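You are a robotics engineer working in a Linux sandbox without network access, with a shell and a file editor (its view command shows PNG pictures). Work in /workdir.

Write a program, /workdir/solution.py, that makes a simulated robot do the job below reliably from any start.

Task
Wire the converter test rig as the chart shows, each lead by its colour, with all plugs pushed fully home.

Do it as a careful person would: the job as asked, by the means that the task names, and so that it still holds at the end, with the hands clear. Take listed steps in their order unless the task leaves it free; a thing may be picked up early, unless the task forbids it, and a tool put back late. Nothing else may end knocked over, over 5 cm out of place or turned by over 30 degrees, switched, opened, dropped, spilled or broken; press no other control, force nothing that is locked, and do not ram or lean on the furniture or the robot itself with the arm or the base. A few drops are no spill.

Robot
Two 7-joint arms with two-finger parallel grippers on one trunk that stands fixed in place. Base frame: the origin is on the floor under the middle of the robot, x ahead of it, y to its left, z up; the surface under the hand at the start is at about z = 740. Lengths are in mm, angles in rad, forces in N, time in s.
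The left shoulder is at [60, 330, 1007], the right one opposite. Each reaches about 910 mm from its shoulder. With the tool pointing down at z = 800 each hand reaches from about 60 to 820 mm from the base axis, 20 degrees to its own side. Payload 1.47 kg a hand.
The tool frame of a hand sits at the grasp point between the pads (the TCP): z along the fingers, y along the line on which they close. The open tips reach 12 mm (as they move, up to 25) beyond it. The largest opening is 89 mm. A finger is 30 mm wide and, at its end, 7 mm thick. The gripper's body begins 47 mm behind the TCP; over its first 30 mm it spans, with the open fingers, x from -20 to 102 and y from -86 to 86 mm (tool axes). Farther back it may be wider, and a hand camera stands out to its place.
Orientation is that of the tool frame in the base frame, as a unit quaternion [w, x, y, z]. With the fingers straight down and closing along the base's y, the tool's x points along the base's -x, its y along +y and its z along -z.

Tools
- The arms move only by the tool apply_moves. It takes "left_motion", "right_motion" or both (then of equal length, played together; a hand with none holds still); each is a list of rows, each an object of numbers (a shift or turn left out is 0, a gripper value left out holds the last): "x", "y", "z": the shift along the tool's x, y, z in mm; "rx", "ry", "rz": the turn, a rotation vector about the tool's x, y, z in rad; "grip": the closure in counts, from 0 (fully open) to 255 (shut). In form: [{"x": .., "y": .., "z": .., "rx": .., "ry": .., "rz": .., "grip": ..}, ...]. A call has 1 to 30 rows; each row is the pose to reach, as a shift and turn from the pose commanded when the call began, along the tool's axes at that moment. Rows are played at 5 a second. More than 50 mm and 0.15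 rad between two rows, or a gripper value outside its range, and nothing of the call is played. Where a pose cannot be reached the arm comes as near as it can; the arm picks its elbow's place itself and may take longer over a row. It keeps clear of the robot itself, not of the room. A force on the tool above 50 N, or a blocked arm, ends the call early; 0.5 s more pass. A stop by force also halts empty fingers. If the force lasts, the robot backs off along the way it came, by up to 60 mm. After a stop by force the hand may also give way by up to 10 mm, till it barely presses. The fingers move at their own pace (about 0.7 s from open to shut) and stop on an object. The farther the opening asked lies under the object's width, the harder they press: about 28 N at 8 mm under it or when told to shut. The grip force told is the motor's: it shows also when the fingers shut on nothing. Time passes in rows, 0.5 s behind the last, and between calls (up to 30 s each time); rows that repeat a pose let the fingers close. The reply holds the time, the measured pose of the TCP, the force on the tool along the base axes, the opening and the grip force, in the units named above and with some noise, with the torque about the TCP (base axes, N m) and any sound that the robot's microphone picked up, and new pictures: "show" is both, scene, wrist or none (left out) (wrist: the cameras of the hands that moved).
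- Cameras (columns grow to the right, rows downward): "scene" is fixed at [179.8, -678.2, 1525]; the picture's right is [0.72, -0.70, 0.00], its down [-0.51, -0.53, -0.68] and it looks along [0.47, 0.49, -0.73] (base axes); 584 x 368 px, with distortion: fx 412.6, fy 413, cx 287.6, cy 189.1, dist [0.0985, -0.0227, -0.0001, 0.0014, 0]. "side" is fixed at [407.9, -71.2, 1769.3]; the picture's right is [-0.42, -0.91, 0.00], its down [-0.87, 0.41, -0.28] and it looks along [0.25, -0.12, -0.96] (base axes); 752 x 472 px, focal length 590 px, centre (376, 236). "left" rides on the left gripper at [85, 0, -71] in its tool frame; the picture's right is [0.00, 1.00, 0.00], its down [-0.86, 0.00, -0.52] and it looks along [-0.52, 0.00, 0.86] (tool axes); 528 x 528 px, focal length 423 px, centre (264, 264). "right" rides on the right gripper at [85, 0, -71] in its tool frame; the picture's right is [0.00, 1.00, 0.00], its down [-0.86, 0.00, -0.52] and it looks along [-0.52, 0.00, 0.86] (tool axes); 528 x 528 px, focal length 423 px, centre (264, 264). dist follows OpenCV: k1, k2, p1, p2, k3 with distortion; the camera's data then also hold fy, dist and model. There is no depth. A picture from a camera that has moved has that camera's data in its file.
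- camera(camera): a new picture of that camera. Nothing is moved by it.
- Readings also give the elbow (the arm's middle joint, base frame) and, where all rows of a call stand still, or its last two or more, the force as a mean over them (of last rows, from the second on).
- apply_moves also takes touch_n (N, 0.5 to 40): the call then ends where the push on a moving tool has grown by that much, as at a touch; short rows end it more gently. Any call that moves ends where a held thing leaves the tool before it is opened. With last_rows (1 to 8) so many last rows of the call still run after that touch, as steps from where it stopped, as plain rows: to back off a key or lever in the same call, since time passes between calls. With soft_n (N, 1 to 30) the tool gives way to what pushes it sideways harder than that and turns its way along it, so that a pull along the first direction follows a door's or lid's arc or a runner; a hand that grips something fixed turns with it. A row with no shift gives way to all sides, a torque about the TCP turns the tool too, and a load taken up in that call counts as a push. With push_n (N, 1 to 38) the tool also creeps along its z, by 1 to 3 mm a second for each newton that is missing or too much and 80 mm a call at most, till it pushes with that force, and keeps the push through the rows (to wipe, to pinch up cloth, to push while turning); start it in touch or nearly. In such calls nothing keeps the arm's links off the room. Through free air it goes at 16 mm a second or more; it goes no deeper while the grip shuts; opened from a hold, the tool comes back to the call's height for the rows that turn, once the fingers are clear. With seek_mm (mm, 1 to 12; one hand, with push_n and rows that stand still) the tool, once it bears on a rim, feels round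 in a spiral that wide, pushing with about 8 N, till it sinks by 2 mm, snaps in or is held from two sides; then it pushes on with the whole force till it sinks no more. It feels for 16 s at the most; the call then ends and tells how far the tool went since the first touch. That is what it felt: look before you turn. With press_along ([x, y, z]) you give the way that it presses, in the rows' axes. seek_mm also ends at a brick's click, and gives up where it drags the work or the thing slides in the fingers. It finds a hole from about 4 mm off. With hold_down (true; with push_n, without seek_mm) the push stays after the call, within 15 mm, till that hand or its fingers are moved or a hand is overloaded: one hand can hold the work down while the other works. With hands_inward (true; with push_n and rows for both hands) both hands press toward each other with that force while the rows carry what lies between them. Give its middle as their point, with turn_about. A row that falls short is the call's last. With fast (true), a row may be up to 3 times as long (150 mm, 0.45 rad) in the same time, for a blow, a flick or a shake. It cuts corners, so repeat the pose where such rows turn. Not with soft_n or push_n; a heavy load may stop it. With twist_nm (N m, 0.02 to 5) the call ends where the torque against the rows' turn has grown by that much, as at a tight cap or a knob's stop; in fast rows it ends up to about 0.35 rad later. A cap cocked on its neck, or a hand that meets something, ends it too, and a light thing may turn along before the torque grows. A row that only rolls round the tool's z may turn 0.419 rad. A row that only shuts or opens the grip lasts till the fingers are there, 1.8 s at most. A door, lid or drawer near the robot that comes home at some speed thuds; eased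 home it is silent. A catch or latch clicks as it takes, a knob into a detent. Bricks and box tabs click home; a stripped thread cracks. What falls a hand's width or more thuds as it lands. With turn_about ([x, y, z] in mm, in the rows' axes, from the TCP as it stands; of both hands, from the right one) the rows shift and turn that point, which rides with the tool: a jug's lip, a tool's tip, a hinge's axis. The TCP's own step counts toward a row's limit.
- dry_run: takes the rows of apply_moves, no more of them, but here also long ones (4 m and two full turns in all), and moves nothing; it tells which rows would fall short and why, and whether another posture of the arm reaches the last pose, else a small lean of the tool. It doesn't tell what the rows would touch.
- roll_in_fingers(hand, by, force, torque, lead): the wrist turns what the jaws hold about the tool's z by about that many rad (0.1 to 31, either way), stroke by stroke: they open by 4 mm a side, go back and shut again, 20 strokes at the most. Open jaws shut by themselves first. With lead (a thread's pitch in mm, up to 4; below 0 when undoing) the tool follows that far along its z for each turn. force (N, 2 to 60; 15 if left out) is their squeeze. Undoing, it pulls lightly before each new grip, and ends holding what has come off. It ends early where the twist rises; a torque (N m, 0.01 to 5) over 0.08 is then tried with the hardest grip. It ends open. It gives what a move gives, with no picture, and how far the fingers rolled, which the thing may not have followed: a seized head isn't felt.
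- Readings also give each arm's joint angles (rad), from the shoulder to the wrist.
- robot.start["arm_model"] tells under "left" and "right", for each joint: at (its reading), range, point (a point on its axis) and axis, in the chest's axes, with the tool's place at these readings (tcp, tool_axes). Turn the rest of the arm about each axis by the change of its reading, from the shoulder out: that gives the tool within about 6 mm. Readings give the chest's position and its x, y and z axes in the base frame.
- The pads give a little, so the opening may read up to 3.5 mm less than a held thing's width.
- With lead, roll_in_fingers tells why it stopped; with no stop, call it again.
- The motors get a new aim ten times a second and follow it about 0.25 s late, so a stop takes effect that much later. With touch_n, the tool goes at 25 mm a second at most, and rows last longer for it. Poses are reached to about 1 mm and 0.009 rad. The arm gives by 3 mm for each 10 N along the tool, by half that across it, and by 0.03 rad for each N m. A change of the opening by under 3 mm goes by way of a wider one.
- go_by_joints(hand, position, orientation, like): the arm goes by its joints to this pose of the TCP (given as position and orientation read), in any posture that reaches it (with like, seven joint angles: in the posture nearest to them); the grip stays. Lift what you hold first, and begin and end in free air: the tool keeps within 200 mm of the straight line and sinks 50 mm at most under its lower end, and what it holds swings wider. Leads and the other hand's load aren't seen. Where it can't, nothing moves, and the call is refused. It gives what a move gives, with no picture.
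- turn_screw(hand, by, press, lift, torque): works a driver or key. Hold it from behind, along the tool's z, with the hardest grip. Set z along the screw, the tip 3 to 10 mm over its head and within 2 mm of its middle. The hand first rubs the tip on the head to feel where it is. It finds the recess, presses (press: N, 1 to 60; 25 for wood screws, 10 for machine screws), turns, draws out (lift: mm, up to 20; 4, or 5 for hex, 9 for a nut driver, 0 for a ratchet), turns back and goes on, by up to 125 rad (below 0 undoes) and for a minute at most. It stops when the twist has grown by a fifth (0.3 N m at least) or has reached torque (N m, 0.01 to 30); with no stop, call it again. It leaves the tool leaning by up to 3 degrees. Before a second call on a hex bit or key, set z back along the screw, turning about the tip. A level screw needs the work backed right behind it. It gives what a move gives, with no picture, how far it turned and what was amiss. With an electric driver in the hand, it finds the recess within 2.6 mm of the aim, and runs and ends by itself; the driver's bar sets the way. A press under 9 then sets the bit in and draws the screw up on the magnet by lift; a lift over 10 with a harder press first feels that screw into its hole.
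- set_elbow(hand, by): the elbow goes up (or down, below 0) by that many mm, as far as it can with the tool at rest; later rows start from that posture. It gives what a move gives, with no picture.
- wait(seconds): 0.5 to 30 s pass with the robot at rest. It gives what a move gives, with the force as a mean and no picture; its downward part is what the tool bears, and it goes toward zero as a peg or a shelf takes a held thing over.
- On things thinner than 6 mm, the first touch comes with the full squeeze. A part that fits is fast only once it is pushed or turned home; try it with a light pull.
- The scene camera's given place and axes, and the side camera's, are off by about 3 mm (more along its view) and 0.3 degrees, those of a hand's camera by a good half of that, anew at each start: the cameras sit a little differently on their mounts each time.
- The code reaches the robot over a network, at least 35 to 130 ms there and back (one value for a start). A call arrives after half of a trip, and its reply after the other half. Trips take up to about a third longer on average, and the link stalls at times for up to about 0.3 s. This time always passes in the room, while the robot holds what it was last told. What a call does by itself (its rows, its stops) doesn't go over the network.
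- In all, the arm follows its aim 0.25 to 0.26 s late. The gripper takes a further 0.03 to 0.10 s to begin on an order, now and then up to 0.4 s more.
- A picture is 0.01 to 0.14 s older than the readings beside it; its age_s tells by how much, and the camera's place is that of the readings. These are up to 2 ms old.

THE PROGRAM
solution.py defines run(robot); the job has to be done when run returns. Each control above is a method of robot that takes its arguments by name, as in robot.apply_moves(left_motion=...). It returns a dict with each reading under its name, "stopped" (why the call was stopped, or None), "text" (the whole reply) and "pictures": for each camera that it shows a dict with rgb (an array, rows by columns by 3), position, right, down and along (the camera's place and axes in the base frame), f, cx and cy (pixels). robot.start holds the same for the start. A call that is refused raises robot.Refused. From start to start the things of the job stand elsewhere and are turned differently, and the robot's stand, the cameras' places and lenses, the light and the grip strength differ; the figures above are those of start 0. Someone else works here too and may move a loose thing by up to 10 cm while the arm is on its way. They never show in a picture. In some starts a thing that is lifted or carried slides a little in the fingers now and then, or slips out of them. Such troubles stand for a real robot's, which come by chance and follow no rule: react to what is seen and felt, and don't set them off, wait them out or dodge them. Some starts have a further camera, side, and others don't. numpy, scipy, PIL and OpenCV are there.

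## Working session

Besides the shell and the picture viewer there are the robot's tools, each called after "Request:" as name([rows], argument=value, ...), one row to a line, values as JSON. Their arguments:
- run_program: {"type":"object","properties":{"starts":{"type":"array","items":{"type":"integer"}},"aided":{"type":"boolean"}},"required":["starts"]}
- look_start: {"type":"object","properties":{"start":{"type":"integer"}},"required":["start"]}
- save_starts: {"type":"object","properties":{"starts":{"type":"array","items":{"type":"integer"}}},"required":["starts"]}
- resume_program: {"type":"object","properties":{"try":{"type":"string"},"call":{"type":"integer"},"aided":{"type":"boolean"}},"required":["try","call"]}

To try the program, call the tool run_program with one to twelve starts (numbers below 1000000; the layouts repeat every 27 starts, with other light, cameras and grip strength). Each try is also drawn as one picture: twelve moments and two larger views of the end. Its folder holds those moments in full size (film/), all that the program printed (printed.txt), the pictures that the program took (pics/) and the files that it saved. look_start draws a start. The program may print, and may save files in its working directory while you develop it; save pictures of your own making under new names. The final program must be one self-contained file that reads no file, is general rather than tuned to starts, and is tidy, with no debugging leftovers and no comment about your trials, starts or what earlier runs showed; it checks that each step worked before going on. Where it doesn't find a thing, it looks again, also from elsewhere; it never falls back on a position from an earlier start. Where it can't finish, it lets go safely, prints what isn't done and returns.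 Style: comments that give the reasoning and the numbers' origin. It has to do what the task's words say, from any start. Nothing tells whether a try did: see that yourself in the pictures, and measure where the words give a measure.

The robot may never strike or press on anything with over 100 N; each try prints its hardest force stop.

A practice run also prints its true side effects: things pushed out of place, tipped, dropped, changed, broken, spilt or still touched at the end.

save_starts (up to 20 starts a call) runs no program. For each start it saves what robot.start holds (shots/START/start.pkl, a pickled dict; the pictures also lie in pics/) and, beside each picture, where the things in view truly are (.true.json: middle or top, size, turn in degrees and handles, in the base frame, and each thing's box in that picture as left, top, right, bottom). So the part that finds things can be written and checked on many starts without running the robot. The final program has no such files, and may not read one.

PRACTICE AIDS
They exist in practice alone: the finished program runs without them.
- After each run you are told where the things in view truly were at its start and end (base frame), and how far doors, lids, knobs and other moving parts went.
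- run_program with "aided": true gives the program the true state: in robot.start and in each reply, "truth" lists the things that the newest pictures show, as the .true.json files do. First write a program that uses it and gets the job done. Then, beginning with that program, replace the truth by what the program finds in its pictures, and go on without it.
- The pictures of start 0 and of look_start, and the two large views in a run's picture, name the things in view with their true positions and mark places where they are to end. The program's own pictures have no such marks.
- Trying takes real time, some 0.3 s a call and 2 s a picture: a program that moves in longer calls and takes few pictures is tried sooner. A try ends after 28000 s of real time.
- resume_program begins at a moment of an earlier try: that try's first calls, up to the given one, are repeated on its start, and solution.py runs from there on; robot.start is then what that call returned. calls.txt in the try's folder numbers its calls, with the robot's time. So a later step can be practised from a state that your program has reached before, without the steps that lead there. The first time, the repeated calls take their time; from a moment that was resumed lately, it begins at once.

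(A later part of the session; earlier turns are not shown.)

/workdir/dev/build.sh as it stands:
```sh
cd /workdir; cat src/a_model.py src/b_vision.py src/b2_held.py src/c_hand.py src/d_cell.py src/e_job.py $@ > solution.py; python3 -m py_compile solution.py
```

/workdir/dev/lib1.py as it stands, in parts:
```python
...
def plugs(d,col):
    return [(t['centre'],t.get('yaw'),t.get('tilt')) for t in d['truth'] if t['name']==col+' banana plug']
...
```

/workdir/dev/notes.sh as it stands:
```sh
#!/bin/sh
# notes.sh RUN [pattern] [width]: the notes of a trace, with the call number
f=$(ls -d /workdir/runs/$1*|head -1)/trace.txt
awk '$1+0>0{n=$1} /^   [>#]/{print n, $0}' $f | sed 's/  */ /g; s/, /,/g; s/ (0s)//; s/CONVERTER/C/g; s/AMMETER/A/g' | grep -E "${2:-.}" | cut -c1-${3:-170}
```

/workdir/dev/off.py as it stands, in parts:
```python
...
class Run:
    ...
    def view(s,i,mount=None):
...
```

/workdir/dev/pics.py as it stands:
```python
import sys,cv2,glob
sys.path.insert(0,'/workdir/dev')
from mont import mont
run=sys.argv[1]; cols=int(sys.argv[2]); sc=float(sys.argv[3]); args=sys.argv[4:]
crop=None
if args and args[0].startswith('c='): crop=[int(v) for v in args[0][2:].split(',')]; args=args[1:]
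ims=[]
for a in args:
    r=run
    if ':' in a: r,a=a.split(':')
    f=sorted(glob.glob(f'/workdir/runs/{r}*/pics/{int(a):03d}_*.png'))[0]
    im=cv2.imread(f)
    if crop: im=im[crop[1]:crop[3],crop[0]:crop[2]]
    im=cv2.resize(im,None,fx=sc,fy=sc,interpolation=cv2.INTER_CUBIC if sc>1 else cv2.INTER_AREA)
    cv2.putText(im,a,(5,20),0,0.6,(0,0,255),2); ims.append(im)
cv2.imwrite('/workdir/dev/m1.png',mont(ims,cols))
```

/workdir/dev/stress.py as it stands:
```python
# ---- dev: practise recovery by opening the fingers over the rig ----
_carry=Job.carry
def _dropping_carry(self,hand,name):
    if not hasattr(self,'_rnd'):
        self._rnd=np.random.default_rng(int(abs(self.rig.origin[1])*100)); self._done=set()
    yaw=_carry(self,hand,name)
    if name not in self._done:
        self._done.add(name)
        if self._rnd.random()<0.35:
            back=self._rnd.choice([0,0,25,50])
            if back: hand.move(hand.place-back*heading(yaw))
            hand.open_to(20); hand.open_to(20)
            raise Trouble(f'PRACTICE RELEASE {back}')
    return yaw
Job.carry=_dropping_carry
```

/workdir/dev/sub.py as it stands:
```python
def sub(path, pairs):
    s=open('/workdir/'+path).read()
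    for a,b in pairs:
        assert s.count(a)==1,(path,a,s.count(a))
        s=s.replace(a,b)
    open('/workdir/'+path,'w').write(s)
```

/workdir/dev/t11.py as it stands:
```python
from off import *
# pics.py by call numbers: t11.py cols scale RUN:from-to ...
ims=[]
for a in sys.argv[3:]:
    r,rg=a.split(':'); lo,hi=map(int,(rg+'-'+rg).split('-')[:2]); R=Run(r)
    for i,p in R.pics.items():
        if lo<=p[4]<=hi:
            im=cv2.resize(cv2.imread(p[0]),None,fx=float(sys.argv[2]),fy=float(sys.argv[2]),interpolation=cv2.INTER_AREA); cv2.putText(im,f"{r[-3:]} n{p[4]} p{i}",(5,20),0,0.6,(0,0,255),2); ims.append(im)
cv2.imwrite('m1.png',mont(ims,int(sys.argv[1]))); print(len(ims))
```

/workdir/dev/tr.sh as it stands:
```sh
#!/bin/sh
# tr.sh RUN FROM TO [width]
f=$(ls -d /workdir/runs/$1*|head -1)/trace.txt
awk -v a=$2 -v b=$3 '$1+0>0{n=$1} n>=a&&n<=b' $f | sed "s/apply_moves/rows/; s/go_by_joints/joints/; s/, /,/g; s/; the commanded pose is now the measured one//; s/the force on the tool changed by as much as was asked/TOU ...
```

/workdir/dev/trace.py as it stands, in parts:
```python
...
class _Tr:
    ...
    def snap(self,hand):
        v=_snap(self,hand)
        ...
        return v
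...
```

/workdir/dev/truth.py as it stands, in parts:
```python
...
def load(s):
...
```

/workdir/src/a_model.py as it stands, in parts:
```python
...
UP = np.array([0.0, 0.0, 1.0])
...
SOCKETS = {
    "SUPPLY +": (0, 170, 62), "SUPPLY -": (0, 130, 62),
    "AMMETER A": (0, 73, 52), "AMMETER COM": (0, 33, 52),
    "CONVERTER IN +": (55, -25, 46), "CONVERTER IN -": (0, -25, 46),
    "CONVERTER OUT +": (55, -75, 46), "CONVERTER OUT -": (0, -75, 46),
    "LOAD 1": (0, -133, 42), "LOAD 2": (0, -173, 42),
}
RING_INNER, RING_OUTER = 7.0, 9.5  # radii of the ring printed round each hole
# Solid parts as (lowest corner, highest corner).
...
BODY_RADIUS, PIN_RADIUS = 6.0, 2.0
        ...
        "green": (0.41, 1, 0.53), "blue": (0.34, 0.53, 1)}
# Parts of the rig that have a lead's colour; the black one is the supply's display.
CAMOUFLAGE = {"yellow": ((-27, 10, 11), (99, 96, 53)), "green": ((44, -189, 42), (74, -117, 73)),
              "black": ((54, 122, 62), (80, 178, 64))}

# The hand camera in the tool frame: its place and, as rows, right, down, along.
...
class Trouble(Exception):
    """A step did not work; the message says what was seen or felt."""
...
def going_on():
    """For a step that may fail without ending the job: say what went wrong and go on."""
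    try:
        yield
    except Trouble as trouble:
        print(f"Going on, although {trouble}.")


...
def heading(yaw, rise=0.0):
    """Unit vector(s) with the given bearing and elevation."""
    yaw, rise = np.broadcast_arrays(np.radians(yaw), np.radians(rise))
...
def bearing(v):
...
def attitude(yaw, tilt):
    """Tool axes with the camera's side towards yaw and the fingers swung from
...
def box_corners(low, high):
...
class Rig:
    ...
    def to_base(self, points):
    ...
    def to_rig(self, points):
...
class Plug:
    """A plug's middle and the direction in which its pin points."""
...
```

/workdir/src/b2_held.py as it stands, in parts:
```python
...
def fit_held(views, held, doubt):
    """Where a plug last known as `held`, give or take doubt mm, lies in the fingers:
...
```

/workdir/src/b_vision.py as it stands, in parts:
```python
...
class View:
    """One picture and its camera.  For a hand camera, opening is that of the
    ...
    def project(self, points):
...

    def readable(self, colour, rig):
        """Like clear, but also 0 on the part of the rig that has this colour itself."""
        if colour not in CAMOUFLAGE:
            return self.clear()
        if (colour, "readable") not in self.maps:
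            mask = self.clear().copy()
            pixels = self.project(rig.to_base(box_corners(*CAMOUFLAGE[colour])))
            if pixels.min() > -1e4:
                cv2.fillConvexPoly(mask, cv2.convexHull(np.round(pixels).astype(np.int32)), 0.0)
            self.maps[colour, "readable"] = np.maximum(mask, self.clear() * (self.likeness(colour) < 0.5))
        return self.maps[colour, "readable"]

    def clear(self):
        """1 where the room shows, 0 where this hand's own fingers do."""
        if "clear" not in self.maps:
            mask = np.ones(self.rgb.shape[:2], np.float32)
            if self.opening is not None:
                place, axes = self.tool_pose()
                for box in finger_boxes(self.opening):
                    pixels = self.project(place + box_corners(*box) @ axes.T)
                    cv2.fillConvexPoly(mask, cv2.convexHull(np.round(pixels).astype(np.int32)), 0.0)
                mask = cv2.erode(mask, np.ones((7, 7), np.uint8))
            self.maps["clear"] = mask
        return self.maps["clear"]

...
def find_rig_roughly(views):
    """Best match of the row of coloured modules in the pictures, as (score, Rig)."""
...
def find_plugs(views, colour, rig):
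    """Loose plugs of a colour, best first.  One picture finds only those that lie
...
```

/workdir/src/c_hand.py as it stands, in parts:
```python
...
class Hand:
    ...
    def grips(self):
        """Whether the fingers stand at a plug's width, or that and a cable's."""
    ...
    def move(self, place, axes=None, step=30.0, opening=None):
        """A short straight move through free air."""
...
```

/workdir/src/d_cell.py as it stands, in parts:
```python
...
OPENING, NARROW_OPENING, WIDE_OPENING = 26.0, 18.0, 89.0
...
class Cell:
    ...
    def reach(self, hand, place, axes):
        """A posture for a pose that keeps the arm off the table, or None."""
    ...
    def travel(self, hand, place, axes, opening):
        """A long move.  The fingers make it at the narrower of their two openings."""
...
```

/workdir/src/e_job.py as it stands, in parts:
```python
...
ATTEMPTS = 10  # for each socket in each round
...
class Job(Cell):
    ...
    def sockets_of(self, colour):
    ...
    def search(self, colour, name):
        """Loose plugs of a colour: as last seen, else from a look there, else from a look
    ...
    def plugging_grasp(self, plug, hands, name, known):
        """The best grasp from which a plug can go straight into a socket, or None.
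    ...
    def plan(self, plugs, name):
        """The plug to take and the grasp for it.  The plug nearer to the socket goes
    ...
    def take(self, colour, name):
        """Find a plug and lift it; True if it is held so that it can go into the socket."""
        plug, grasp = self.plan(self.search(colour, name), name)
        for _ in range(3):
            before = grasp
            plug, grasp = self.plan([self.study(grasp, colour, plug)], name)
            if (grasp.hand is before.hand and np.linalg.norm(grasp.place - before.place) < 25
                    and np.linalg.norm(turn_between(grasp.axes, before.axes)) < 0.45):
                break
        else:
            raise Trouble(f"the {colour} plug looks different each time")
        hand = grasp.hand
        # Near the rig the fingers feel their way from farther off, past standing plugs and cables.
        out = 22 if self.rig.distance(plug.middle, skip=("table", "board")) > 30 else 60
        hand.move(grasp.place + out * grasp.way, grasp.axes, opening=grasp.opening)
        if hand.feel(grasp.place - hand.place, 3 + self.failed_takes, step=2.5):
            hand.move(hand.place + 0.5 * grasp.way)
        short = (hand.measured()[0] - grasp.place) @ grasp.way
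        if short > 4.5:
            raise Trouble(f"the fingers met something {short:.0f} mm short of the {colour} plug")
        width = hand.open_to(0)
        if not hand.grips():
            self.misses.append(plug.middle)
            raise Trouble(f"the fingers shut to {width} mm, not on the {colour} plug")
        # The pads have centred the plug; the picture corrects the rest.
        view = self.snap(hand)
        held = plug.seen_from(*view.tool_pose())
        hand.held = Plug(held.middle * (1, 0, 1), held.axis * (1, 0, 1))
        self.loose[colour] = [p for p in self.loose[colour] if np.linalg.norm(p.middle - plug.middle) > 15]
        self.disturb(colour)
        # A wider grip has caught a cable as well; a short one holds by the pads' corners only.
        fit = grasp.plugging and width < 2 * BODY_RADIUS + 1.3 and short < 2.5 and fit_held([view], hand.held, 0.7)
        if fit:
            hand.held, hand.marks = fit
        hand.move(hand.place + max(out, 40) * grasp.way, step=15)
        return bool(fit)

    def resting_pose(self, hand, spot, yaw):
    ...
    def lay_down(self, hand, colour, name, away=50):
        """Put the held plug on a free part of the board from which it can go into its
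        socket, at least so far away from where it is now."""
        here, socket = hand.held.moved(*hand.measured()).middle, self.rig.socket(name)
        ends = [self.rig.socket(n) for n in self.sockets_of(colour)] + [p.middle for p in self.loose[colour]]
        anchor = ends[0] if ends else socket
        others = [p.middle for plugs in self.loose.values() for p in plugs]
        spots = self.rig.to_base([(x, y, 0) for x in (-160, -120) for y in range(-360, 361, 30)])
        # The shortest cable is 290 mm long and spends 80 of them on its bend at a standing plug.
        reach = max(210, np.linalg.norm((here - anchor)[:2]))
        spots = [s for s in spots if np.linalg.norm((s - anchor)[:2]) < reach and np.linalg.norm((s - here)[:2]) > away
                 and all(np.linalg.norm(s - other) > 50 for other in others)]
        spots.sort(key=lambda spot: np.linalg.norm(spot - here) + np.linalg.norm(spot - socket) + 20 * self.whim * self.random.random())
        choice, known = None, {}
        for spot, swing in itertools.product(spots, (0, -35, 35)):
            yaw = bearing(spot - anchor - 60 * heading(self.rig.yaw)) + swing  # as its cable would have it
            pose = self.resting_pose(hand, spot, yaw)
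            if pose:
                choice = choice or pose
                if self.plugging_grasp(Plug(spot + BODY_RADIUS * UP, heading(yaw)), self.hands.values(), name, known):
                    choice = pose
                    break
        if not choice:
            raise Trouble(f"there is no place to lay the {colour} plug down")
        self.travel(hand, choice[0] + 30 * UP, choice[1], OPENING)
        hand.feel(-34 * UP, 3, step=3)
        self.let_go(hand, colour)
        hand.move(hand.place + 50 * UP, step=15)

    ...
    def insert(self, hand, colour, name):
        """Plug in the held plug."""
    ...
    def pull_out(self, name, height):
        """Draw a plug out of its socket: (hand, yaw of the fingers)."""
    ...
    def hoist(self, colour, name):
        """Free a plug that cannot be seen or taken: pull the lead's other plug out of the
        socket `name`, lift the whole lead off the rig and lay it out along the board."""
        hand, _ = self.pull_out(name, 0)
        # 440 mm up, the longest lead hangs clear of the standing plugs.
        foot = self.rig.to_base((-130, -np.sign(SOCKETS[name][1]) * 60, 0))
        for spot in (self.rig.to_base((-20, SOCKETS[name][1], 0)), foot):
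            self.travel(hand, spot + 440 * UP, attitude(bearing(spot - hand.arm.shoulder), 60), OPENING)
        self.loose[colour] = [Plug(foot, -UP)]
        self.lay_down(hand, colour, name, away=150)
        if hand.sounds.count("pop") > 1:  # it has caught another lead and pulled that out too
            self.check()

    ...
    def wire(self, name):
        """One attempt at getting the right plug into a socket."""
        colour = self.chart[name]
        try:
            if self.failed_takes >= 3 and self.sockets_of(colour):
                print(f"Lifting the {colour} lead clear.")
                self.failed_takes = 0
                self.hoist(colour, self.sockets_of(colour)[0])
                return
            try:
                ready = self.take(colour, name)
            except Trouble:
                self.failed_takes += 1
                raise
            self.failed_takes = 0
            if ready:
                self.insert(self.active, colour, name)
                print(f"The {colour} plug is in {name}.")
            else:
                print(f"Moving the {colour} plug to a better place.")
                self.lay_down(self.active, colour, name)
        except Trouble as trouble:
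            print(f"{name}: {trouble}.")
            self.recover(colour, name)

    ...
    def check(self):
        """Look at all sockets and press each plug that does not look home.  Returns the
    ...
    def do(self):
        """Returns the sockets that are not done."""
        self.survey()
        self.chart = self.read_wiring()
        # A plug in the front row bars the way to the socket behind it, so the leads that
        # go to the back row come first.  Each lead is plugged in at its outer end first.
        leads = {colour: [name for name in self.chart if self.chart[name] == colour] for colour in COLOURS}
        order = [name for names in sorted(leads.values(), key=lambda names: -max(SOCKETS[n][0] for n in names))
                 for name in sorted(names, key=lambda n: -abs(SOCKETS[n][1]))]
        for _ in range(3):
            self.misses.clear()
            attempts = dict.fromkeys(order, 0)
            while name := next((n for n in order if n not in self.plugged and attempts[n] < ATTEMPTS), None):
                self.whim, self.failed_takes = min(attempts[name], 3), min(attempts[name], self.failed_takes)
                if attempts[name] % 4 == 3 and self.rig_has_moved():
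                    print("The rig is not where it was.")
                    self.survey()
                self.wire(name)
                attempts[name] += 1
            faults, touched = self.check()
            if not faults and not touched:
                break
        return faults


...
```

```bash
cd /workdir; for r in 019_start16 019_start19 019_start6 016_start20 016_start23; do echo $r; sh dev/notes.sh $r 'search|no room' 150 | grep -B1 "no room" | grep search | awk '{k=$4 $5; if(substr(k,1,6)!=p) print; p=substr(k,1,6)}' | cut -c1-110; done; sh dev/notes.sh 019_start16 '#|search|study|plan' 130 | awk '$1<330' | cut -c1-130 | tail -48
```

```text
019_start16
289 > search [P[-50. 35.1 6. ] y95 r0 s0.98] (8s)
475 > search [P[-67.4 34.2 -7.4] y118 r55 s0.82] (23s)
618 > search [P[-33.2 -41.2 25.9] y110 r58 s0.84] (9s)
019_start19
97 > search [P[-56. -53.2 -0.1] y115 r-17 s0.87] (32s)
122 > search [P[-54.5 -51.5 13.3] y111 r7 s0.93] (6s)
019_start6
275 > search [P[-40.5 159.5 6. ] y87 r0 s0.80] (12s)
315 > search [P[ -7.2 -105.7 31.9] y-178 r-13 s0.83] (50s)
319 > search [P[ -16.8 -104.9 34.7] y180 r-23 s0.84] (7s)
016_start20
428 > search [P[-5.6 96.9 57.9] y169 r10 s0.89] (5s)
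432 > search [P[-6. 97.3 55.3] y169 r11 s0.89] (4s)
016_start23
301 > search [P[-66.9 145.2 6. ] y-103 r0 s0.85] (7s)
624 > search [P[ -16.2 -106.5 39.4] y-179 r1 s0.89] (49s)
628 > search [P[ -10.7 -104. 28.1] y178 r4 s0.82] (5s)
632 > search [P[ -14.5 -105.1 41.4] y178 r27 s0.82] (5s)
738 > search [P[ -10.2 -103.4 29.6] y176 r18 s0.82] (5s)
742 > search [P[ -12.8 -105.7 37. ] y-180 r5 s0.85] (4s)
746 > search [P[ -8.8 -105.6 35.5] y180 r0 s0.82] (4s)
163 > study P[-119.8 88.3 6. ] y153 r0 s0.99 (6s)
163 > plan [P[-119.8 88.3 6. ] y153 r0 s0.99,G(r c1.6 lean0 o26 MOVE)] (1s)
168 # Moving the yellow plug to a better place.
177 > search [P[-115.7 21.7 6. ] y-164 r0 s1.00] (6s)
177 > plan [P[-115.7 21.7 6. ] y-164 r0 s1.00,G(r c3.3 lean20F o18 MOVE)] (1s)
182 > study P[-115.8 21.6 6.8] y-163 r-4 s1.00 (11s)
182 > plan [P[-115.8 21.6 6.8] y-163 r-4 s1.00,G(r c8.3 lean20 o26 plug)]
186 > study P[-116.8 21.2 6. ] y-164 r0 s1.00 (8s)
186 > plan [P[-116.8 21.2 6. ] y-164 r0 s1.00,G(r c2.8 lean20F o26 MOVE)] (1s)
190 > study P[-115.9 21.7 6.8] y-163 r-4 s1.00 (9s)
190 > plan [P[-115.9 21.7 6.8] y-163 r-4 s1.00,G(r c8.7 lean20 o26 plug)]
190 # C IN +: the yellow plug looks different each time.
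200 > search [P[-117. 20.6 6. ] y-163 r0 s1.00] (8s)
200 > plan [P[-117. 20.6 6. ] y-163 r0 s1.00,G(r c2.8 lean20F o26 MOVE)] (1s)
205 > study P[-115.9 21.8 6. ] y-163 r0 s0.99 (9s)
205 > plan [P[-115.9 21.8 6. ] y-163 r0 s0.99,G(r c10.1 lean15 o26 plug)]
209 > study P[-117. 21. 6.] y-164 r0 s1.00 (7s)
209 > plan [P[-117. 21. 6.] y-164 r0 s1.00,G(r c2.8 lean20F o26 MOVE)] (1s)
213 > study P[-115.8 21.8 6. ] y-163 r0 s0.99 (8s)
213 > plan [P[-115.8 21.8 6. ] y-163 r0 s0.99,G(r c7.1 lean15 o26 plug)]
213 # C IN +: the yellow plug looks different each time.
218 > search [P[-116.8 20.9 6. ] y-163 r0 s1.00] (9s)
218 > plan [P[-116.8 20.9 6. ] y-163 r0 s1.00,G(r c9.1 lean15 o26 plug)]
223 > study P[-116.9 21.2 6. ] y-164 r0 s1.00 (8s)
223 > plan [P[-116.9 21.2 6. ] y-164 r0 s1.00,G(r c3.3 lean0F o18 MOVE)] (1s)
227 > study P[-115.6 21.9 6. ] y-163 r0 s1.00 (9s)
227 > plan [P[-115.6 21.9 6. ] y-163 r0 s1.00,G(r c11.5 lean15 o26 plug)]
231 > study P[-116.9 21.2 6. ] y-164 r0 s1.00 (8s)
231 > plan [P[-116.9 21.2 6. ] y-164 r0 s1.00,G(r c3.5 lean0F o18 MOVE)] (1s)
231 # C IN +: the yellow plug looks different each time.
231 # Lifting the yellow lead clear.
253 > search [P[-55.2 31.3 6. ] y101 r0 s1.00,P[-124.5 118.9 6. ] y73 r0 s1.00] (7s)
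253 > plan [P[-124.5 118.9 6. ] y73 r0 s1.00,G(r c1.5 lean15 o18 plug)] (1s)
258 > study P[-124.4 120.7 6. ] y74 r0 s1.00 (15s)
258 > plan [P[-124.4 120.7 6. ] y74 r0 s1.00,G(r c2.8 lean15 o26 plug)]
269 # The yellow plug has slid in the fingers.
283 # The yellow plug is in A COM.
289 > search [P[-50. 35.1 6. ] y95 r0 s0.98] (8s)
289 # C IN +: the hand finds no room to take the plug.
297 > search [P[-50.3 35.2 6. ] y94 r0 s0.97] (8s)
297 # C IN +: the hand finds no room to take the plug.
301 > search [P[-50.6 35.2 6. ] y94 r0 s0.97] (7s)
301 # C IN +: the hand finds no room to take the plug.
301 # Lifting the yellow lead clear.
321 > search [P[-127.9 116.2 6. ] y81 r0 s1.00,P[-52.4 -10.4 6. ] y106 r0 s0.81] (7s)
321 > plan [P[-127.9 116.2 6. ] y81 r0 s1.00,G(r c3.0 lean15 o26 plug)] (1s)
326 > study P[-128. 118.4 6. ] y82 r0 s1.00 (7s)
326 > plan [P[-128. 118.4 6. ] y82 r0 s1.00,G(r c3.1 lean15 o18 plug)]
```

```bash
cd /workdir && sh dev/notes.sh 019_start16 'Moving|search|take|feel 3|plan' 150 | awk '$1>75 && $1<170' | cut -c1-140; echo; sh dev/notes.sh 019_start19 'Moving|search|feel 3|plan|is in' 150 | awk '$1>140 && $1<330' | cut -c1-140 | uniq -f3 | head -50
```

```text
80 > plan [P[-108.8 110.6 6. ] y92 r0 s1.00,G(l c2.7 lean15 o18 plug)]
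85 > take True (27s)
107 > search [P[-123.3 120.5 6. ] y-111 r0 s0.81] (7s)
107 > plan [P[-123.3 120.5 6. ] y-111 r0 s0.81,G(r c1.7 lean15 o26 plug)]
112 > plan [P[-122.2 121.2 6. ] y-110 r0 s1.00,G(r c3.5 lean15 o18 plug)]
117 > take True (23s)
137 > search [P[-101.4 164.8 6. ] y-174 r0 s1.00] (9s)
137 > plan [P[-101.4 164.8 6. ] y-174 r0 s1.00,G(r c12.4 lean10 o26 plug)]
142 > plan [P[-101.4 165.3 6. ] y-175 r0 s1.00,G(r c12.4 lean10 o26 plug)]
147 > take False (24s)
147 # Moving the yellow plug to a better place.
151 > feel 3 True SUPPLY - [-136.7,-18.3,-56.3] 
158 > search [P[-118.3 87.1 6. ] y154 r0 s0.98] (6s)
158 > plan [P[-118.3 87.1 6. ] y154 r0 s0.98,G(r c1.7 lean0 o26 MOVE)] (1s)
163 > plan [P[-119.8 88.3 6. ] y153 r0 s0.99,G(r c1.6 lean0 o26 MOVE)] (1s)
168 > take False (26s)
168 # Moving the yellow plug to a better place.

149 > feel 3 True SUPPLY - [-174.2,-16.2,-47.9] 
156 > search [P[-125.7 55.3 6. ] y-55 r0 s0.97,P[-143.4 87.4 6. ] y-31 r0 s0.95] (7s)
156 > plan [P[-143.4 87.4 6. ] y-31 r0 s0.95,G(r c4.8 lean20 o26 plug)]
161 > plan [P[-151.9 92.5 6. ] y151 r0 s0.94,G(r c15.3 lean15 o26 plug)]
165 > plan [P[-152.5 92. 6. ] y152 r0 s0.96,G(r c21.4 lean15 o26 plug)]
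170 # Moving the yellow plug to a better place.
172 > feel 3 True C IN - [-140.0,6.1,-40.2] 
179 > search [P[-69.3 13.9 6. ] y-7 r0 s0.90,P[-108.2 13.2 6. ] y51 r0 s0.86] (7s)
179 > plan [P[-108.2 13.2 6. ] y51 r0 s0.86,G(r c3.4 lean20 o26 plug)]
184 > plan [P[-121.3 0.6 6. ] y-134 r0 s0.91,G(r c4.7 lean15 o26 plug)]
188 > plan [P[-113.6 7.4 6. ] y47 r0 s0.91,G(r c2.7 lean15 o26 plug)]
192 > plan [P[-116.6 5.3 6. ] y45 r0 s0.91,G(r c3.0 lean15 o18 plug)]
217 > feel 3 True A A [-145.6,-3.2,-40.9] 
232 > search [P[-127.7 -48.3 67.3] y-124 r-17 s0.81] (22s)
232 > plan [P[-127.7 -48.3 67.3] y-124 r-17 s0.81,G(r c3.0 lean15 o26 plug)]
242 > search [P[ -76.7 -102.6 6. ] y-86 r0 s1.00,P[-102.9 -50.5 6. ] y-176 r0 s0.95] (9s)
242 > plan [P[-102.9 -50.5 6. ] y-176 r0 s0.95,G(r c4.8 lean15 o18 plug)]
247 > plan [P[-102.8 -49.9 6. ] y-176 r0 s0.98,G(r c22.4 lean15 o18 plug)]
252 # Moving the yellow plug to a better place.
254 > feel 3 True A COM [-140.0,-14.4,-46.3] 
261 > search [P[-128.1 -61.2 6. ] y-119 r0 s1.00,P[-120.4 -3.5 6. ] y145 r0 s0.97] (7s)
261 > plan [P[-120.4 -3.5 6. ] y145 r0 s0.97,G(r c4.1 lean15 o18 plug)]
266 > plan [P[-121.2 -1.8 6. ] y147 r0 s0.90,G(r c24.5 lean15 o26 plug)]
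285 # The yellow plug is in A COM.
295 > search [P[ 13.5 -21.5 49. ] y-76 r-11 s0.95] (14s)
295 > plan [P[ 13.5 -21.5 49. ] y-76 r-11 s0.95,G(r c2.9 lean15 o26 plug)]
300 > plan [P[ 12. -18.8 52.3] y-79 r-1 s0.96,G(r c5.1 lean20 o26 plug)]
305 # Moving the yellow plug to a better place.
307 > feel 3 False C IN - [-145.7,2.7,-44.1] 
314 > search [P[-116.3 -33.7 6. ] y-148 r0 s1.00] (6s)
314 > plan [P[-116.3 -33.7 6. ] y-148 r0 s1.00,G(r c2.9 lean20F o26 MOVE)] (1s)
319 > plan [P[-116.7 -33.4 6. ] y-149 r0 s1.00,G(r c2.1 lean20F o26 MOVE)] (1s)
324 # Moving the yellow plug to a better place.
328 > feel 3 True A COM [-142.9,12.6,-46.1] 
```

```bash
cd /workdir/dev && for x in 019_start16:143:147 019_start19:166:170 019_start19:248:252 019_start19:301:305; do IFS=: read r a b <<E
$x
E
sh tr.sh $r $a $b 260 | sed -E 's/q=\[[^]]*\] //; s/e=[0-9]+ //' | cut -c1-110 | grep -v "take\|Moving"; echo; done; python3 t11.py 4 0.6 019_start16:143-147 019_start19:166-170 019_start19:248-252 019_start19:301-305
```

```text
143 rows R n=3 t=211.1 p=[590,14,801] w=25.5 F=[0.5,0.5,-0.1]
144 rows R n=10 t=213.7 p=[589,14,776] w=25.5 F=[0.1,0.0,-0.2]
145 rows R n=2 t=214.9 p=[589,14,776] w=12.3 F=[0.6,-0.9,-0.1]
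146 camera right
   > fit_held None
147 rows R n=3 t=216.3 p=[589,13,814] w=12.3 F=[-1.0,0.1,-0.6]

166 rows R n=3 t=277.3 p=[565,-89,800] w=25.6 F=[0.2,0.3,0.0]
167 rows R n=9 t=279.7 p=[566,-88,777] w=25.6 F=[-0.5,0.2,-0.7]
168 rows R n=2 t=280.9 p=[566,-88,777] w=11.8 F=[-1.1,0.4,1.1]
169 camera right
   > fit_held None
170 rows R n=3 t=282.2 p=[566,-88,817] w=11.8 F=[-0.1,-0.8,0.2]

248 rows R n=3 t=396.6 p=[621,-222,800] w=17.6 F=[0.8,0.6,0.4]
249 rows R n=9 t=399.0 p=[622,-221,780] w=17.6 F=[0.2,0.6,2.7]
250 rows R n=2 t=400.4 p=[622,-223,780] w=12.0 F=[-0.1,-1.9,3.1]
251 camera right
252 rows R n=3 t=401.6 p=[621,-221,818] w=12.0 F=[-0.7,0.1,0.1]

301 rows R n=3 t=474.6 p=[718,-175,884] w=25.8 F=[0.5,0.4,-0.2]
302 rows R n=25 t=480.1 p=[718,-174,824] w=25.8 F=[0.2,-0.2,0.2]
303 rows R n=2 t=481.5 p=[718,-174,824] w=12.4 F=[0.1,0.0,1.0]
304 camera right
   > fit_held None
305 rows R n=5 t=483.2 p=[718,-174,884] w=12.4 F=[0.4,-0.5,-0.3]

4
```

View /workdir/dev/m1.png

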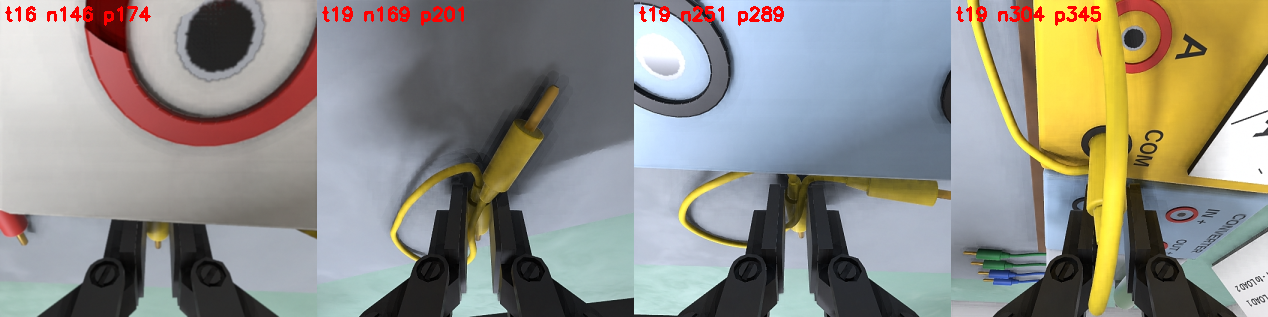

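```bash
cd /workdir/dev && python3 - <<'E'
from sub import sub
sub('src/a_model.py',[
('''# Parts of the rig that have a lead's colour; the black one is the supply's display.
CAMOUFLAGE = {"yellow": ((-27, 10, 11), (99, 96, 53)), "green": ((44, -189, 42), (74, -117, 73)),
              "black": ((54, 122, 62), (80, 178, 64))}
''','''# Parts of the rig that have a lead's colour: the ammeter, the resistor, the supply's
# display and the shadow in the slot between converter and load.
CAMOUFLAGE = {"yellow": [((-27, 10, 11), (99, 96, 53))], "green": [((44, -189, 42), (74, -117, 73))],
              "black": [((54, 122, 62), (80, 178, 64)), ((-26, -111, 12), (98, -100, 44))]}
''')])
sub('src/b_vision.py',[
('''but also 0 on the part of the rig that has this colour itself."""''','''but also 0 on the parts of the rig that have this colour themselves."""'''),
('''            pixels = self.project(rig.to_base(box_corners(*CAMOUFLAGE[colour])))
            if pixels.min() > -1e4:
                cv2.fillConvexPoly(mask, cv2.convexHull(np.round(pixels).astype(np.int32)), 0.0)
''','''            for box in CAMOUFLAGE[colour]:
                self.black_out(mask, rig.to_base(box_corners(*box)))
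'''),
('''                    pixels = self.project(place + box_corners(*box) @ axes.T)
                    cv2.fillConvexPoly(mask, cv2.convexHull(np.round(pixels).astype(np.int32)), 0.0)
''','''                    self.black_out(mask, place + box_corners(*box) @ axes.T)
'''),
('''    def readable(self, colour, rig):
''','''    def black_out(self, mask, corners):
        pixels = self.project(corners)
        if pixels.min() > -1e4:  # all in front of the camera
            cv2.fillConvexPoly(mask, cv2.convexHull(np.round(pixels).astype(np.int32)), 0.0)

    def readable(self, colour, rig):
''')])
sub('src/e_job.py',[
('''        else:
            raise Trouble(f"the {colour} plug looks different each time")
        hand = grasp.hand
''','''        else:  # two grasps take turns at being the best
            self.travel(grasp.hand, grasp.place + 80 * grasp.way, grasp.axes, OPENING)
        hand = grasp.hand
'''),
('''        fit = grasp.plugging and width < 2 * BODY_RADIUS + 1.3 and short < 2.5 and fit_held([view], hand.held, 0.7)
        if fit:
            hand.held, hand.marks = fit
        hand.move(hand.place + max(out, 40) * grasp.way, step=15)
        return bool(fit)
''','''        sound = grasp.plugging and width < 2 * BODY_RADIUS + 1.3 and short < 2.5
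        fit = sound and fit_held([view], hand.held, 0.7)
        hand.move(hand.place + max(out, 40) * grasp.way, step=15)
        if sound and not fit:  # a module or a cable may have been in the camera's way
            fit = fit_held([self.snap(hand)], hand.held, 2.0)
        if fit:
            hand.held, hand.marks = fit
        return bool(fit)
'''),
('''                if self.plugging_grasp(Plug(spot + BODY_RADIUS * UP, heading(yaw)), self.hands.values(), name, known):
''','''                # Let go, a plug is drawn back some 20 mm by its cable and swings to either side.
                outcomes = [Plug(spot - 20 * heading(yaw) + BODY_RADIUS * UP, heading(yaw + off)) for off in (-25, 25)]
                if all(self.plugging_grasp(plug, self.hands.values(), name, known) for plug in outcomes):
'''),
('''        # 440 mm up, the longest lead hangs clear of the standing plugs.
        foot = self.rig.to_base((-130, -np.sign(SOCKETS[name][1]) * 60, 0))
        for spot in (self.rig.to_base((-20, SOCKETS[name][1], 0)), foot):
            self.travel(hand, spot + 440 * UP, attitude(bearing(spot - hand.arm.shoulder), 60), OPENING)
        self.loose[colour] = [Plug(foot, -UP)]
''','''        # 440 mm up, the longest lead hangs clear of the standing plugs, some 70 mm ahead of the hand.
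        side = -np.sign(SOCKETS[name][1]) * 60
        for spot in self.rig.to_base([(-20, SOCKETS[name][1], 440), (-130, side, 440), (-200, side, 440)]):
            with going_on():
                self.travel(hand, spot, attitude(bearing(spot - hand.arm.shoulder), 60), OPENING)
        if not hand.grips():
            raise Trouble("the plug has left the fingers")
        self.loose[colour] = [Plug(self.rig.to_base((-130, side, 0)), -UP)]
'''),
('''        colour = self.chart[name]
        try:
            if self.failed_takes >= 3 and self.sockets_of(colour):
                print(f"Lifting the {colour} lead clear.")
                self.failed_takes = 0
                self.hoist(colour, self.sockets_of(colour)[0])
                return
            try:
                ready = self.take(colour, name)
            except Trouble:
                self.failed_takes += 1
                raise
            self.failed_takes = 0
            if ready:
                self.insert(self.active, colour, name)
                print(f"The {colour} plug is in {name}.")
            else:
                print(f"Moving the {colour} plug to a better place.")
                self.lay_down(self.active, colour, name)
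        except Trouble as trouble:
''','''        barred = IN_FRONT_OF.get(name) in self.plugged
        name = IN_FRONT_OF[name] if barred else name
        colour = self.chart[name]
        try:
            if barred:
                print(f"Taking the plug out of {name}, where it bars the way to the socket behind.")
                self.lay_down(self.pull_out(name, 0)[0], colour, name)
            elif self.failed_takes >= 3 and self.sockets_of(colour):
                print(f"Lifting the {colour} lead clear.")
                self.failed_takes = 0
                self.hoist(colour, self.sockets_of(colour)[0])
            elif self.take(colour, name):
                self.insert(self.active, colour, name)
                print(f"The {colour} plug is in {name}.")
            else:
                print(f"Moving the {colour} plug to a better place.")
                self.lay_down(self.active, colour, name)
        except Trouble as trouble:
'''),
('''        for _ in range(3):
            self.misses.clear()
            attempts = dict.fromkeys(order, 0)
            while name := next((n for n in order if n not in self.plugged and attempts[n] < ATTEMPTS), None):
''','''        for last_round in (False, False, False, True):
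            self.misses.clear()
            attempts = dict.fromkeys(order, 0)
            while name := next((n for n in order if n not in self.plugged and attempts[n] < ATTEMPTS), None):
                # More leads would only add to a tangle, so no socket is passed over before the last round.
                if not last_round and not self.plugged.keys() >= set(order[:order.index(name)]):
                    break
'''),
('''            faults, touched = self.check()
            if not faults''','''            faults, touched = self.check()
            if not faults'''),
])
E
grep -n "failed_takes" ../src/e_job.py
```

```text
32:        self.failed_takes = 0  # in a row
97:        enough = 2 - len(self.sockets_of(colour)) if self.failed_takes else 1
225:        if hand.feel(grasp.place - hand.place, 3 + self.failed_takes, step=2.5):
511:            elif self.failed_takes >= 3 and self.sockets_of(colour):
513:                self.failed_takes = 0
575:                self.whim, self.failed_takes = min(attempts[name], 3), min(attempts[name], self.failed_takes)
```

```bash
cd /workdir/dev && python3 - <<'E'
from sub import sub
sub('src/a_model.py',[('''RING_INNER, RING_OUTER =''','''# The level hand comes from the front, so a plug in the front row bars the way to the socket behind it.
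IN_FRONT_OF = {"CONVERTER IN +": "CONVERTER IN -", "CONVERTER OUT +": "CONVERTER OUT -"}
RING_INNER, RING_OUTER =''')])
sub('src/e_job.py',[
("self.failed_takes = 0  # in a row","self.takes = 0  # tries at taking a plug since the last one that worked"),
("if self.failed_takes else 1","if self.takes > 1 else 1"),
("3 + self.failed_takes, step=2.5","2 + self.takes, step=2.5"),
("elif self.failed_takes >= 3","elif self.takes >= 3"),
("                self.failed_takes = 0\n","                self.takes = 0\n"),
("self.whim, self.failed_takes = min(attempts[name], 3), min(attempts[name], self.failed_takes)","self.whim, self.takes = min(attempts[name], 3), min(attempts[name], self.takes)"),
('''        plug, grasp = self.plan(self.search(colour, name), name)
''','''        self.takes += 1
        plug, grasp = self.plan(self.search(colour, name), name)
'''),
('''        # The pads have centred the plug; the picture corrects the rest.
''','''        self.takes = 0
        # The pads have centred the plug; the picture corrects the rest.
'''),
('''        # A plug in the front row bars the way to the socket behind it, so the leads that
        # go to the back row come first.  Each lead is plugged in at its outer end first.
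''','''        # The leads that go to the back row come first, and each is plugged in at its outer end first.
'''),
])
E
cd .. && sh dev/build.sh dev/trace.py dev/stress.py && cd dev && cat > t27.py <<'E'
from off import *
import time
for run,c,col in (('019_start6',319,'black'),('016_start23',628,'black'),('016_start23',632,'black'),('016_start23',742,'black')):
    R=Run(run); ii=[i for i in R.pics if R.pics[i][4]<=c][-2:]; vs=[R.view(i) for i in ii]; rig=vs[0].rig
    print(run,c,[(rig.to_rig(p.middle).round(0),round(p.score,2)) for p in find_plugs(vs,col,rig)])
# reach of the hoist's spots
class Rb:
    def __init__(s,st): s.start=st
for n in (0,4,9,16,19,20,24,25,26):
    st=pickle.load(open(f'/workdir/shots/{n}/start.pkl','rb')); job=Job(Rb(st))
    _,job.rig=find_rig_roughly([View(st['pictures'][k],k) for k in st['pictures'] if k in('scene','side')])
    print(n,job.rig.origin,[''.join('x' if job.reach(h,s,attitude(bearing(s-h.arm.shoulder),60)) is not None else '.' for s in job.rig.to_base([(-200,60,440),(-200,-60,440)])) for h in job.hands.values()])
E
python3 t27.py
```

```text
019_start6 319 []
016_start23 628 [(array([  2., -20.,  67.]), 0.84)]
016_start23 632 [(array([  4., -18.,  65.]), 0.84)]
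016_start23 742 []
0 [ 680. -200.  748.] ['xx', 'xx']
4 [ 668.02 -158.74  748.  ] ['xx', 'xx']
9 [ 712.02 -233.26  748.  ] ['xx', 'xx']
16 [ 684. -140.  748.] ['xx', 'xx']
19 [ 696. -160.  748.] ['xx', 'xx']
20 [ 716.09 -225.49  748.  ] ['xx', 'xx']
24 [ 612.09 -329.49  748.  ] ['xx', 'xx']
25 [ 612.09 -150.51  748.  ] ['xx', 'xx']
26 [ 712. -208.  748.] ['xx', 'xx']
```

Request:
run_program(starts=[16,19,23])

```text
start 16: the program ran to its end; ended at 1227 s after 818 calls; force stops 0; side effects: none; picture: runs/020_start16/film.png
truly, at the start (base frame, mm): red patch lead middle [666.0, 111.0, 751.0]; red banana plug middle [573.0, 88.0, 754.0], turned -91.0 degrees; red banana plug middle [572.0, 128.0, 754.0], turned 93.0 degrees; yellow patch lead middle [559.0, -137.0, 751.0]; yellow banana plug middle [537.0, -44.0, 754.0], turned 178.0 degrees; yellow banana plug middle [577.0, -43.0, 754.0], turned 5.0 degrees; black patch lead middle [663.0, 195.0, 750.0]; black banana plug middle [550.0, 172.0, 754.0], turned -89.0 degrees; black banana plug middle [549.0, 212.0, 754.0], turned 92.0 degrees; green patch lead middle [682.0, -409.0, 751.0]; green banana plug middle [589.0, -432.0, 754.0], turned -95.0 degrees; green banana plug middle [588.0, -392.0, 754.0], turned 97.0 degrees; blue patch lead middle [690.0, -494.0, 751.0]; blue banana plug middle [592.0, -517.0, 754.0], turned -90.0 degrees; blue banana plug middle [591.0, -477.0, 754.0], turned -89.0 degrees
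truly, at the end (base frame, mm): red patch lead middle [676.0, 2.0, 842.0]; red banana plug middle [680.0, 21.0, 821.0], turned -8.0 degrees; red banana plug middle [683.0, -76.0, 811.0], turned -46.0 degrees; yellow patch lead middle [753.0, -116.0, 858.0]; yellow banana plug middle [741.0, -172.0, 805.0], turned 86.0 degrees; yellow banana plug middle [684.0, -116.0, 811.0], turned -1.0 degrees; black patch lead middle [688.0, -61.0, 849.0]; black banana plug middle [681.0, -19.0, 821.0], turned 102.0 degrees; black banana plug middle [686.0, -174.0, 805.0], turned 76.0 degrees; green patch lead middle [740.0, -276.0, 873.0]; green banana plug middle [743.0, -222.0, 805.0], turned 28.0 degrees; green banana plug middle [689.0, -282.0, 801.0], turned 0.0 degrees; blue patch lead middle [698.0, -292.0, 828.0]; blue banana plug middle [688.0, -224.0, 805.0], turned 33.0 degrees; blue banana plug middle [691.0, -322.0, 801.0], turned 180.0 degrees
The yellow plug is in AMMETER COM.
CONVERTER IN +: PRACTICE RELEASE 0.
Moving the yellow plug to a better place.
The yellow plug has slid in the fingers.
The yellow plug is in CONVERTER IN +.
The green plug is in LOAD 1.
The green plug is in CONVERTER OUT +.
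SUPPLY -: PRACTICE RELEASE 50.
The black plug is in SUPPLY -.
CONVERTER IN -: the hand finds no room to take the plug.
CONVERTER IN -: the hand finds no room to take the plug.
CONVERTER IN -: the hand finds no room to take the plug.
Lifting the black lead clear.
SUPPLY -: the fingers shut to 0.0 mm, not on the black plug.
The black plug is in SUPPLY -.
CONVERTER IN -: the hand finds no room to take the plug.
CONVERTER IN -: the hand finds no room to take the plug.
CONVERTER IN -: the hand finds no room to take the plug.
Lifting the black lead clear.
The black plug has slid in the fingers.
SUPPLY -: the right hand stopped on its way: stopped (right hand): the held thing left the tool.
Going on, although the right hand stopped on its way: stopped (right hand): the held thing left the tool.
Moving the black plug to a better place.
The black plug is in SUPPLY -.
CONVERTER IN -: the hand finds no room to take the plug.
CONVERTER IN -: the hand finds no room to take the plug.
CONVERTER IN -: the hand finds no room to take the plug.
CONVERTER IN -: the hand finds no room to take the plug.
CONVERTER IN -: the hand finds no room to take the plug.
Lifting the black lead clear.
The black plug is in SUPPLY -.
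The black plug is in CONVERTER IN -.
The red plug is in SUPPLY +.
The red plug is in AMMETER A.
LOAD 2: PRACTICE RELEASE 0.
The blue plug has slid in the fingers.
The blue plug is in LOAD 2.
The blue plug is in CONVERTER OUT -.
All ten plugs are home.

start 19: the program ran to its end; ended at 598 s after 418 calls; force stops 0; side effects: none; picture: runs/020_start19/film.png
truly, at the start (base frame, mm): red patch lead middle [690.0, 89.0, 751.0]; red banana plug middle [598.0, 67.0, 754.0], turned -92.0 degrees; red banana plug middle [597.0, 107.0, 754.0], turned 92.0 degrees; yellow patch lead middle [582.0, -157.0, 751.0]; yellow banana plug middle [560.0, -64.0, 754.0], turned 178.0 degrees; yellow banana plug middle [600.0, -63.0, 754.0], turned 5.0 degrees; black patch lead middle [689.0, 174.0, 750.0]; black banana plug middle [575.0, 152.0, 754.0], turned -89.0 degrees; black banana plug middle [574.0, 192.0, 754.0], turned 92.0 degrees; green patch lead middle [704.0, -430.0, 751.0]; green banana plug middle [611.0, -453.0, 754.0], turned -95.0 degrees; green banana plug middle [610.0, -413.0, 754.0], turned 97.0 degrees; blue patch lead middle [711.0, -515.0, 751.0]; blue banana plug middle [613.0, -538.0, 754.0], turned -90.0 degrees; blue banana plug middle [612.0, -498.0, 754.0], turned -89.0 degrees; test rig kit board middle [683.0, -171.0, 744.0], turned -89.0 degrees
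truly, at the end (base frame, mm): red patch lead middle [693.0, -18.0, 837.0]; red banana plug middle [704.0, 0.0, 821.0], turned -15.0 degrees; red banana plug middle [706.0, -97.0, 810.0], turned 39.0 degrees; yellow patch lead middle [765.0, -158.0, 889.0]; yellow banana plug middle [764.0, -194.0, 805.0], turned 79.0 degrees; yellow banana plug middle [707.0, -137.0, 811.0], turned 2.0 degrees; black patch lead middle [697.0, -86.0, 830.0]; black banana plug middle [705.0, -40.0, 821.0], turned -108.0 degrees; black banana plug middle [709.0, -195.0, 805.0], turned -41.0 degrees; green patch lead middle [764.0, -298.0, 871.0]; green banana plug middle [765.0, -244.0, 805.0], turned 27.0 degrees; green banana plug middle [712.0, -303.0, 801.0], turned 10.0 degrees; blue patch lead middle [746.0, -298.0, 877.0]; blue banana plug middle [711.0, -245.0, 805.0], turned 49.0 degrees; blue banana plug middle [713.0, -343.0, 801.0], turned 14.0 degrees
The yellow plug is in AMMETER COM.
The yellow plug is in CONVERTER IN +.
The green plug is in LOAD 1.
The green plug is in CONVERTER OUT +.
SUPPLY -: PRACTICE RELEASE 0.
The black plug is in SUPPLY -.
The black plug is in CONVERTER IN -.
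SUPPLY +: PRACTICE RELEASE 0.
The red plug is in SUPPLY +.
AMMETER A: PRACTICE RELEASE 0.
The red plug is in AMMETER A.
The blue plug is in LOAD 2.
The blue plug is in CONVERTER OUT -.
All ten plugs are home.

start 23: the program ran to its end; ended at 1302 s after 934 calls; force stops 0; side effects: none; picture: runs/020_start23/film.png
truly, at the start (base frame, mm): red patch lead middle [677.0, 108.0, 751.0]; red banana plug middle [585.0, 81.0, 754.0], turned -89.0 degrees; red banana plug middle [582.0, 121.0, 754.0], turned 95.0 degrees; yellow patch lead middle [580.0, -144.0, 751.0]; yellow banana plug middle [554.0, -52.0, 754.0], turned -179.0 degrees; yellow banana plug middle [594.0, -49.0, 754.0], turned 7.0 degrees; black patch lead middle [671.0, 193.0, 750.0]; black banana plug middle [559.0, 165.0, 754.0], turned -87.0 degrees; black banana plug middle [556.0, 205.0, 754.0], turned 95.0 degrees; green patch lead middle [714.0, -410.0, 751.0]; green banana plug middle [622.0, -437.0, 754.0], turned -93.0 degrees; green banana plug middle [619.0, -397.0, 754.0], turned 99.0 degrees; blue patch lead middle [725.0, -495.0, 751.0]; blue banana plug middle [628.0, -522.0, 754.0], turned -87.0 degrees; blue banana plug middle [625.0, -482.0, 754.0], turned -87.0 degrees; test rig kit board middle [682.0, -152.0, 744.0], turned -86.0 degrees
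truly, at the end (base frame, mm): red patch lead middle [683.0, -5.0, 831.0]; red banana plug middle [695.0, 19.0, 821.0], turned 12.0 degrees; red banana plug middle [702.0, -78.0, 811.0], turned -49.0 degrees; yellow patch lead middle [767.0, -120.0, 860.0]; yellow banana plug middle [763.0, -172.0, 805.0], turned 158.0 degrees; yellow banana plug middle [704.0, -118.0, 811.0], turned -53.0 degrees; black patch lead middle [684.0, -69.0, 820.0]; black banana plug middle [697.0, -21.0, 821.0], turned -5.0 degrees; black banana plug middle [708.0, -175.0, 805.0], turned -46.0 degrees; green patch lead middle [779.0, -243.0, 823.0]; green banana plug middle [716.0, -283.0, 801.0], turned 120.0 degrees; green banana plug middle [767.0, -221.0, 805.0], turned 83.0 degrees; blue patch lead middle [728.0, -279.0, 889.0]; blue banana plug middle [712.0, -225.0, 805.0], turned -11.0 degrees; blue banana plug middle [719.0, -323.0, 801.0], turned 23.0 degrees
AMMETER COM: PRACTICE RELEASE 0.
The yellow plug is in AMMETER COM.
CONVERTER IN +: no loose yellow plug is to be seen.
CONVERTER IN +: no loose yellow plug is to be seen.
Going on, although no hand can look at [744. 173. 748.].
CONVERTER IN +: no loose yellow plug is to be seen.
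Lifting the yellow lead clear.
The yellow plug is in AMMETER COM.
CONVERTER IN +: the right hand stopped on its way: stopped (right hand): the held thing left the tool.
CONVERTER IN +: PRACTICE RELEASE 0.
The yellow plug is in CONVERTER IN +.
LOAD 1: PRACTICE RELEASE 0.
LOAD 1: the hand finds no room to take the plug.
The green plug is in LOAD 1.
The green plug has slid in the fingers.
The green plug is in CONVERTER OUT +.
The black plug is in SUPPLY -.
CONVERTER IN -: the left hand stopped on its way: stopped (left hand): the held thing left the tool.
The black plug is in CONVERTER IN -.
The red plug is in SUPPLY +.
AMMETER A: PRACTICE RELEASE 0.
AMMETER A: the fingers shut to 0.0 mm, not on the red plug.
AMMETER A: no loose red plug is to be seen.
AMMETER A: the red plug is no longer where it was.
Lifting the red lead clear.
The red plug is in SUPPLY +.
The red plug is in AMMETER A.
The blue plug is in LOAD 2.
CONVERTER OUT -: PRACTICE RELEASE 0.
The blue plug is in CONVERTER OUT -.
All ten plugs are home.
```

```bash
cd /workdir; sh dev/notes.sh 020_start16 'search|Lifting|is in|RELEASE|left the' 150 | awk '$1>215 && $1<620' | cut -c1-120; sh dev/notes.sh 020_start23 'search|Lifting|is in|RELEASE|to be seen' 150 | awk '$1<330' | cut -c1-120
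```

```text
224 # SUPPLY -: PRACTICE RELEASE 50.
235 > search [P[-123. 363.7 6. ] y130 r0 s0.99] (17s)
259 # The black plug is in SUPPLY -.
269 > search [P[-39. 156.5 6. ] y87 r0 s0.81] (18s)
277 > search [P[-38.7 157.4 6. ] y87 r0 s0.81] (15s)
285 > search [P[-39.6 155.7 6. ] y86 r0 s0.82] (15s)
291 # Lifting the black lead clear.
314 > search [P[-109.9 73.8 6. ] y27 r0 s0.92,P[-49.1 27.2 6. ] y73 r0 s0.90] (12s)
333 > search [P[-109.6 69.5 6. ] y17 r0 s0.87,P[-48.5 27.8 6. ] y74 r0 s0.87] (8s)
360 # The black plug is in SUPPLY -.
366 > search [P[-45.4 29.9 6. ] y94 r0 s0.89] (9s)
372 > search [P[-45.8 29.6 6. ] y94 r0 s0.92] (13s)
376 > search [P[-45.6 29.5 6. ] y93 r0 s0.93] (9s)
381 # Lifting the black lead clear.
403 > search [P[-118.2 89.1 6. ] y99 r0 s0.96,P[-124.4 -16.8 6. ] y-157 r0 s0.85] (7s)
474 # SUPPLY -: the right hand stopped on its way: stopped (right hand): the held thing left the tool.
476 # Going on,although the right hand stopped on its way: stopped (right hand): the held thing left the tool.
485 > search [P[-126.9 13.6 6. ] y-173 r0 s0.98,P[-37.9 78.7 6. ] y87 r0 s0.87] (11s)
516 > search [P[-114. 88.3 6. ] y-142 r0 s0.92,P[-52.6 67.4 6. ] y98 r0 s0.86] (8s)
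539 # The black plug is in SUPPLY -.
545 > search [P[-53.2 80. 6. ] y93 r0 s0.94] (12s)
549 > search [P[-53.5 80.4 6. ] y92 r0 s0.92] (11s)
575 > search [P[-53.4 79.9 6. ] y92 r0 s0.92] (12s)
579 > search [P[-53. 80.2 6. ] y92 r0 s0.92] (11s)
583 > search [P[-53.4 79.9 6. ] y92 r0 s0.92] (10s)
586 # Lifting the black lead clear.
607 > search [P[-77.4 59.6 6. ] y97 r0 s0.95,P[-112.5 94.9 6. ] y167 r0 s0.94] (9s)
37 > search [P[-105. 108.5 6. ] y90 r0 s1.00,P[-144.8 110.8 6. ] y90 r0 s1.00]
59 # A COM: PRACTICE RELEASE 0.
68 > search [P[-79.5 53.2 6. ] y128 r0 s0.98] (15s)
97 # The yellow plug is in A COM.
173 # C IN +: no loose yellow plug is to be seen.
246 # C IN +: no loose yellow plug is to be seen.
317 # C IN +: no loose yellow plug is to be seen.
320 # Lifting the yellow lead clear.
```

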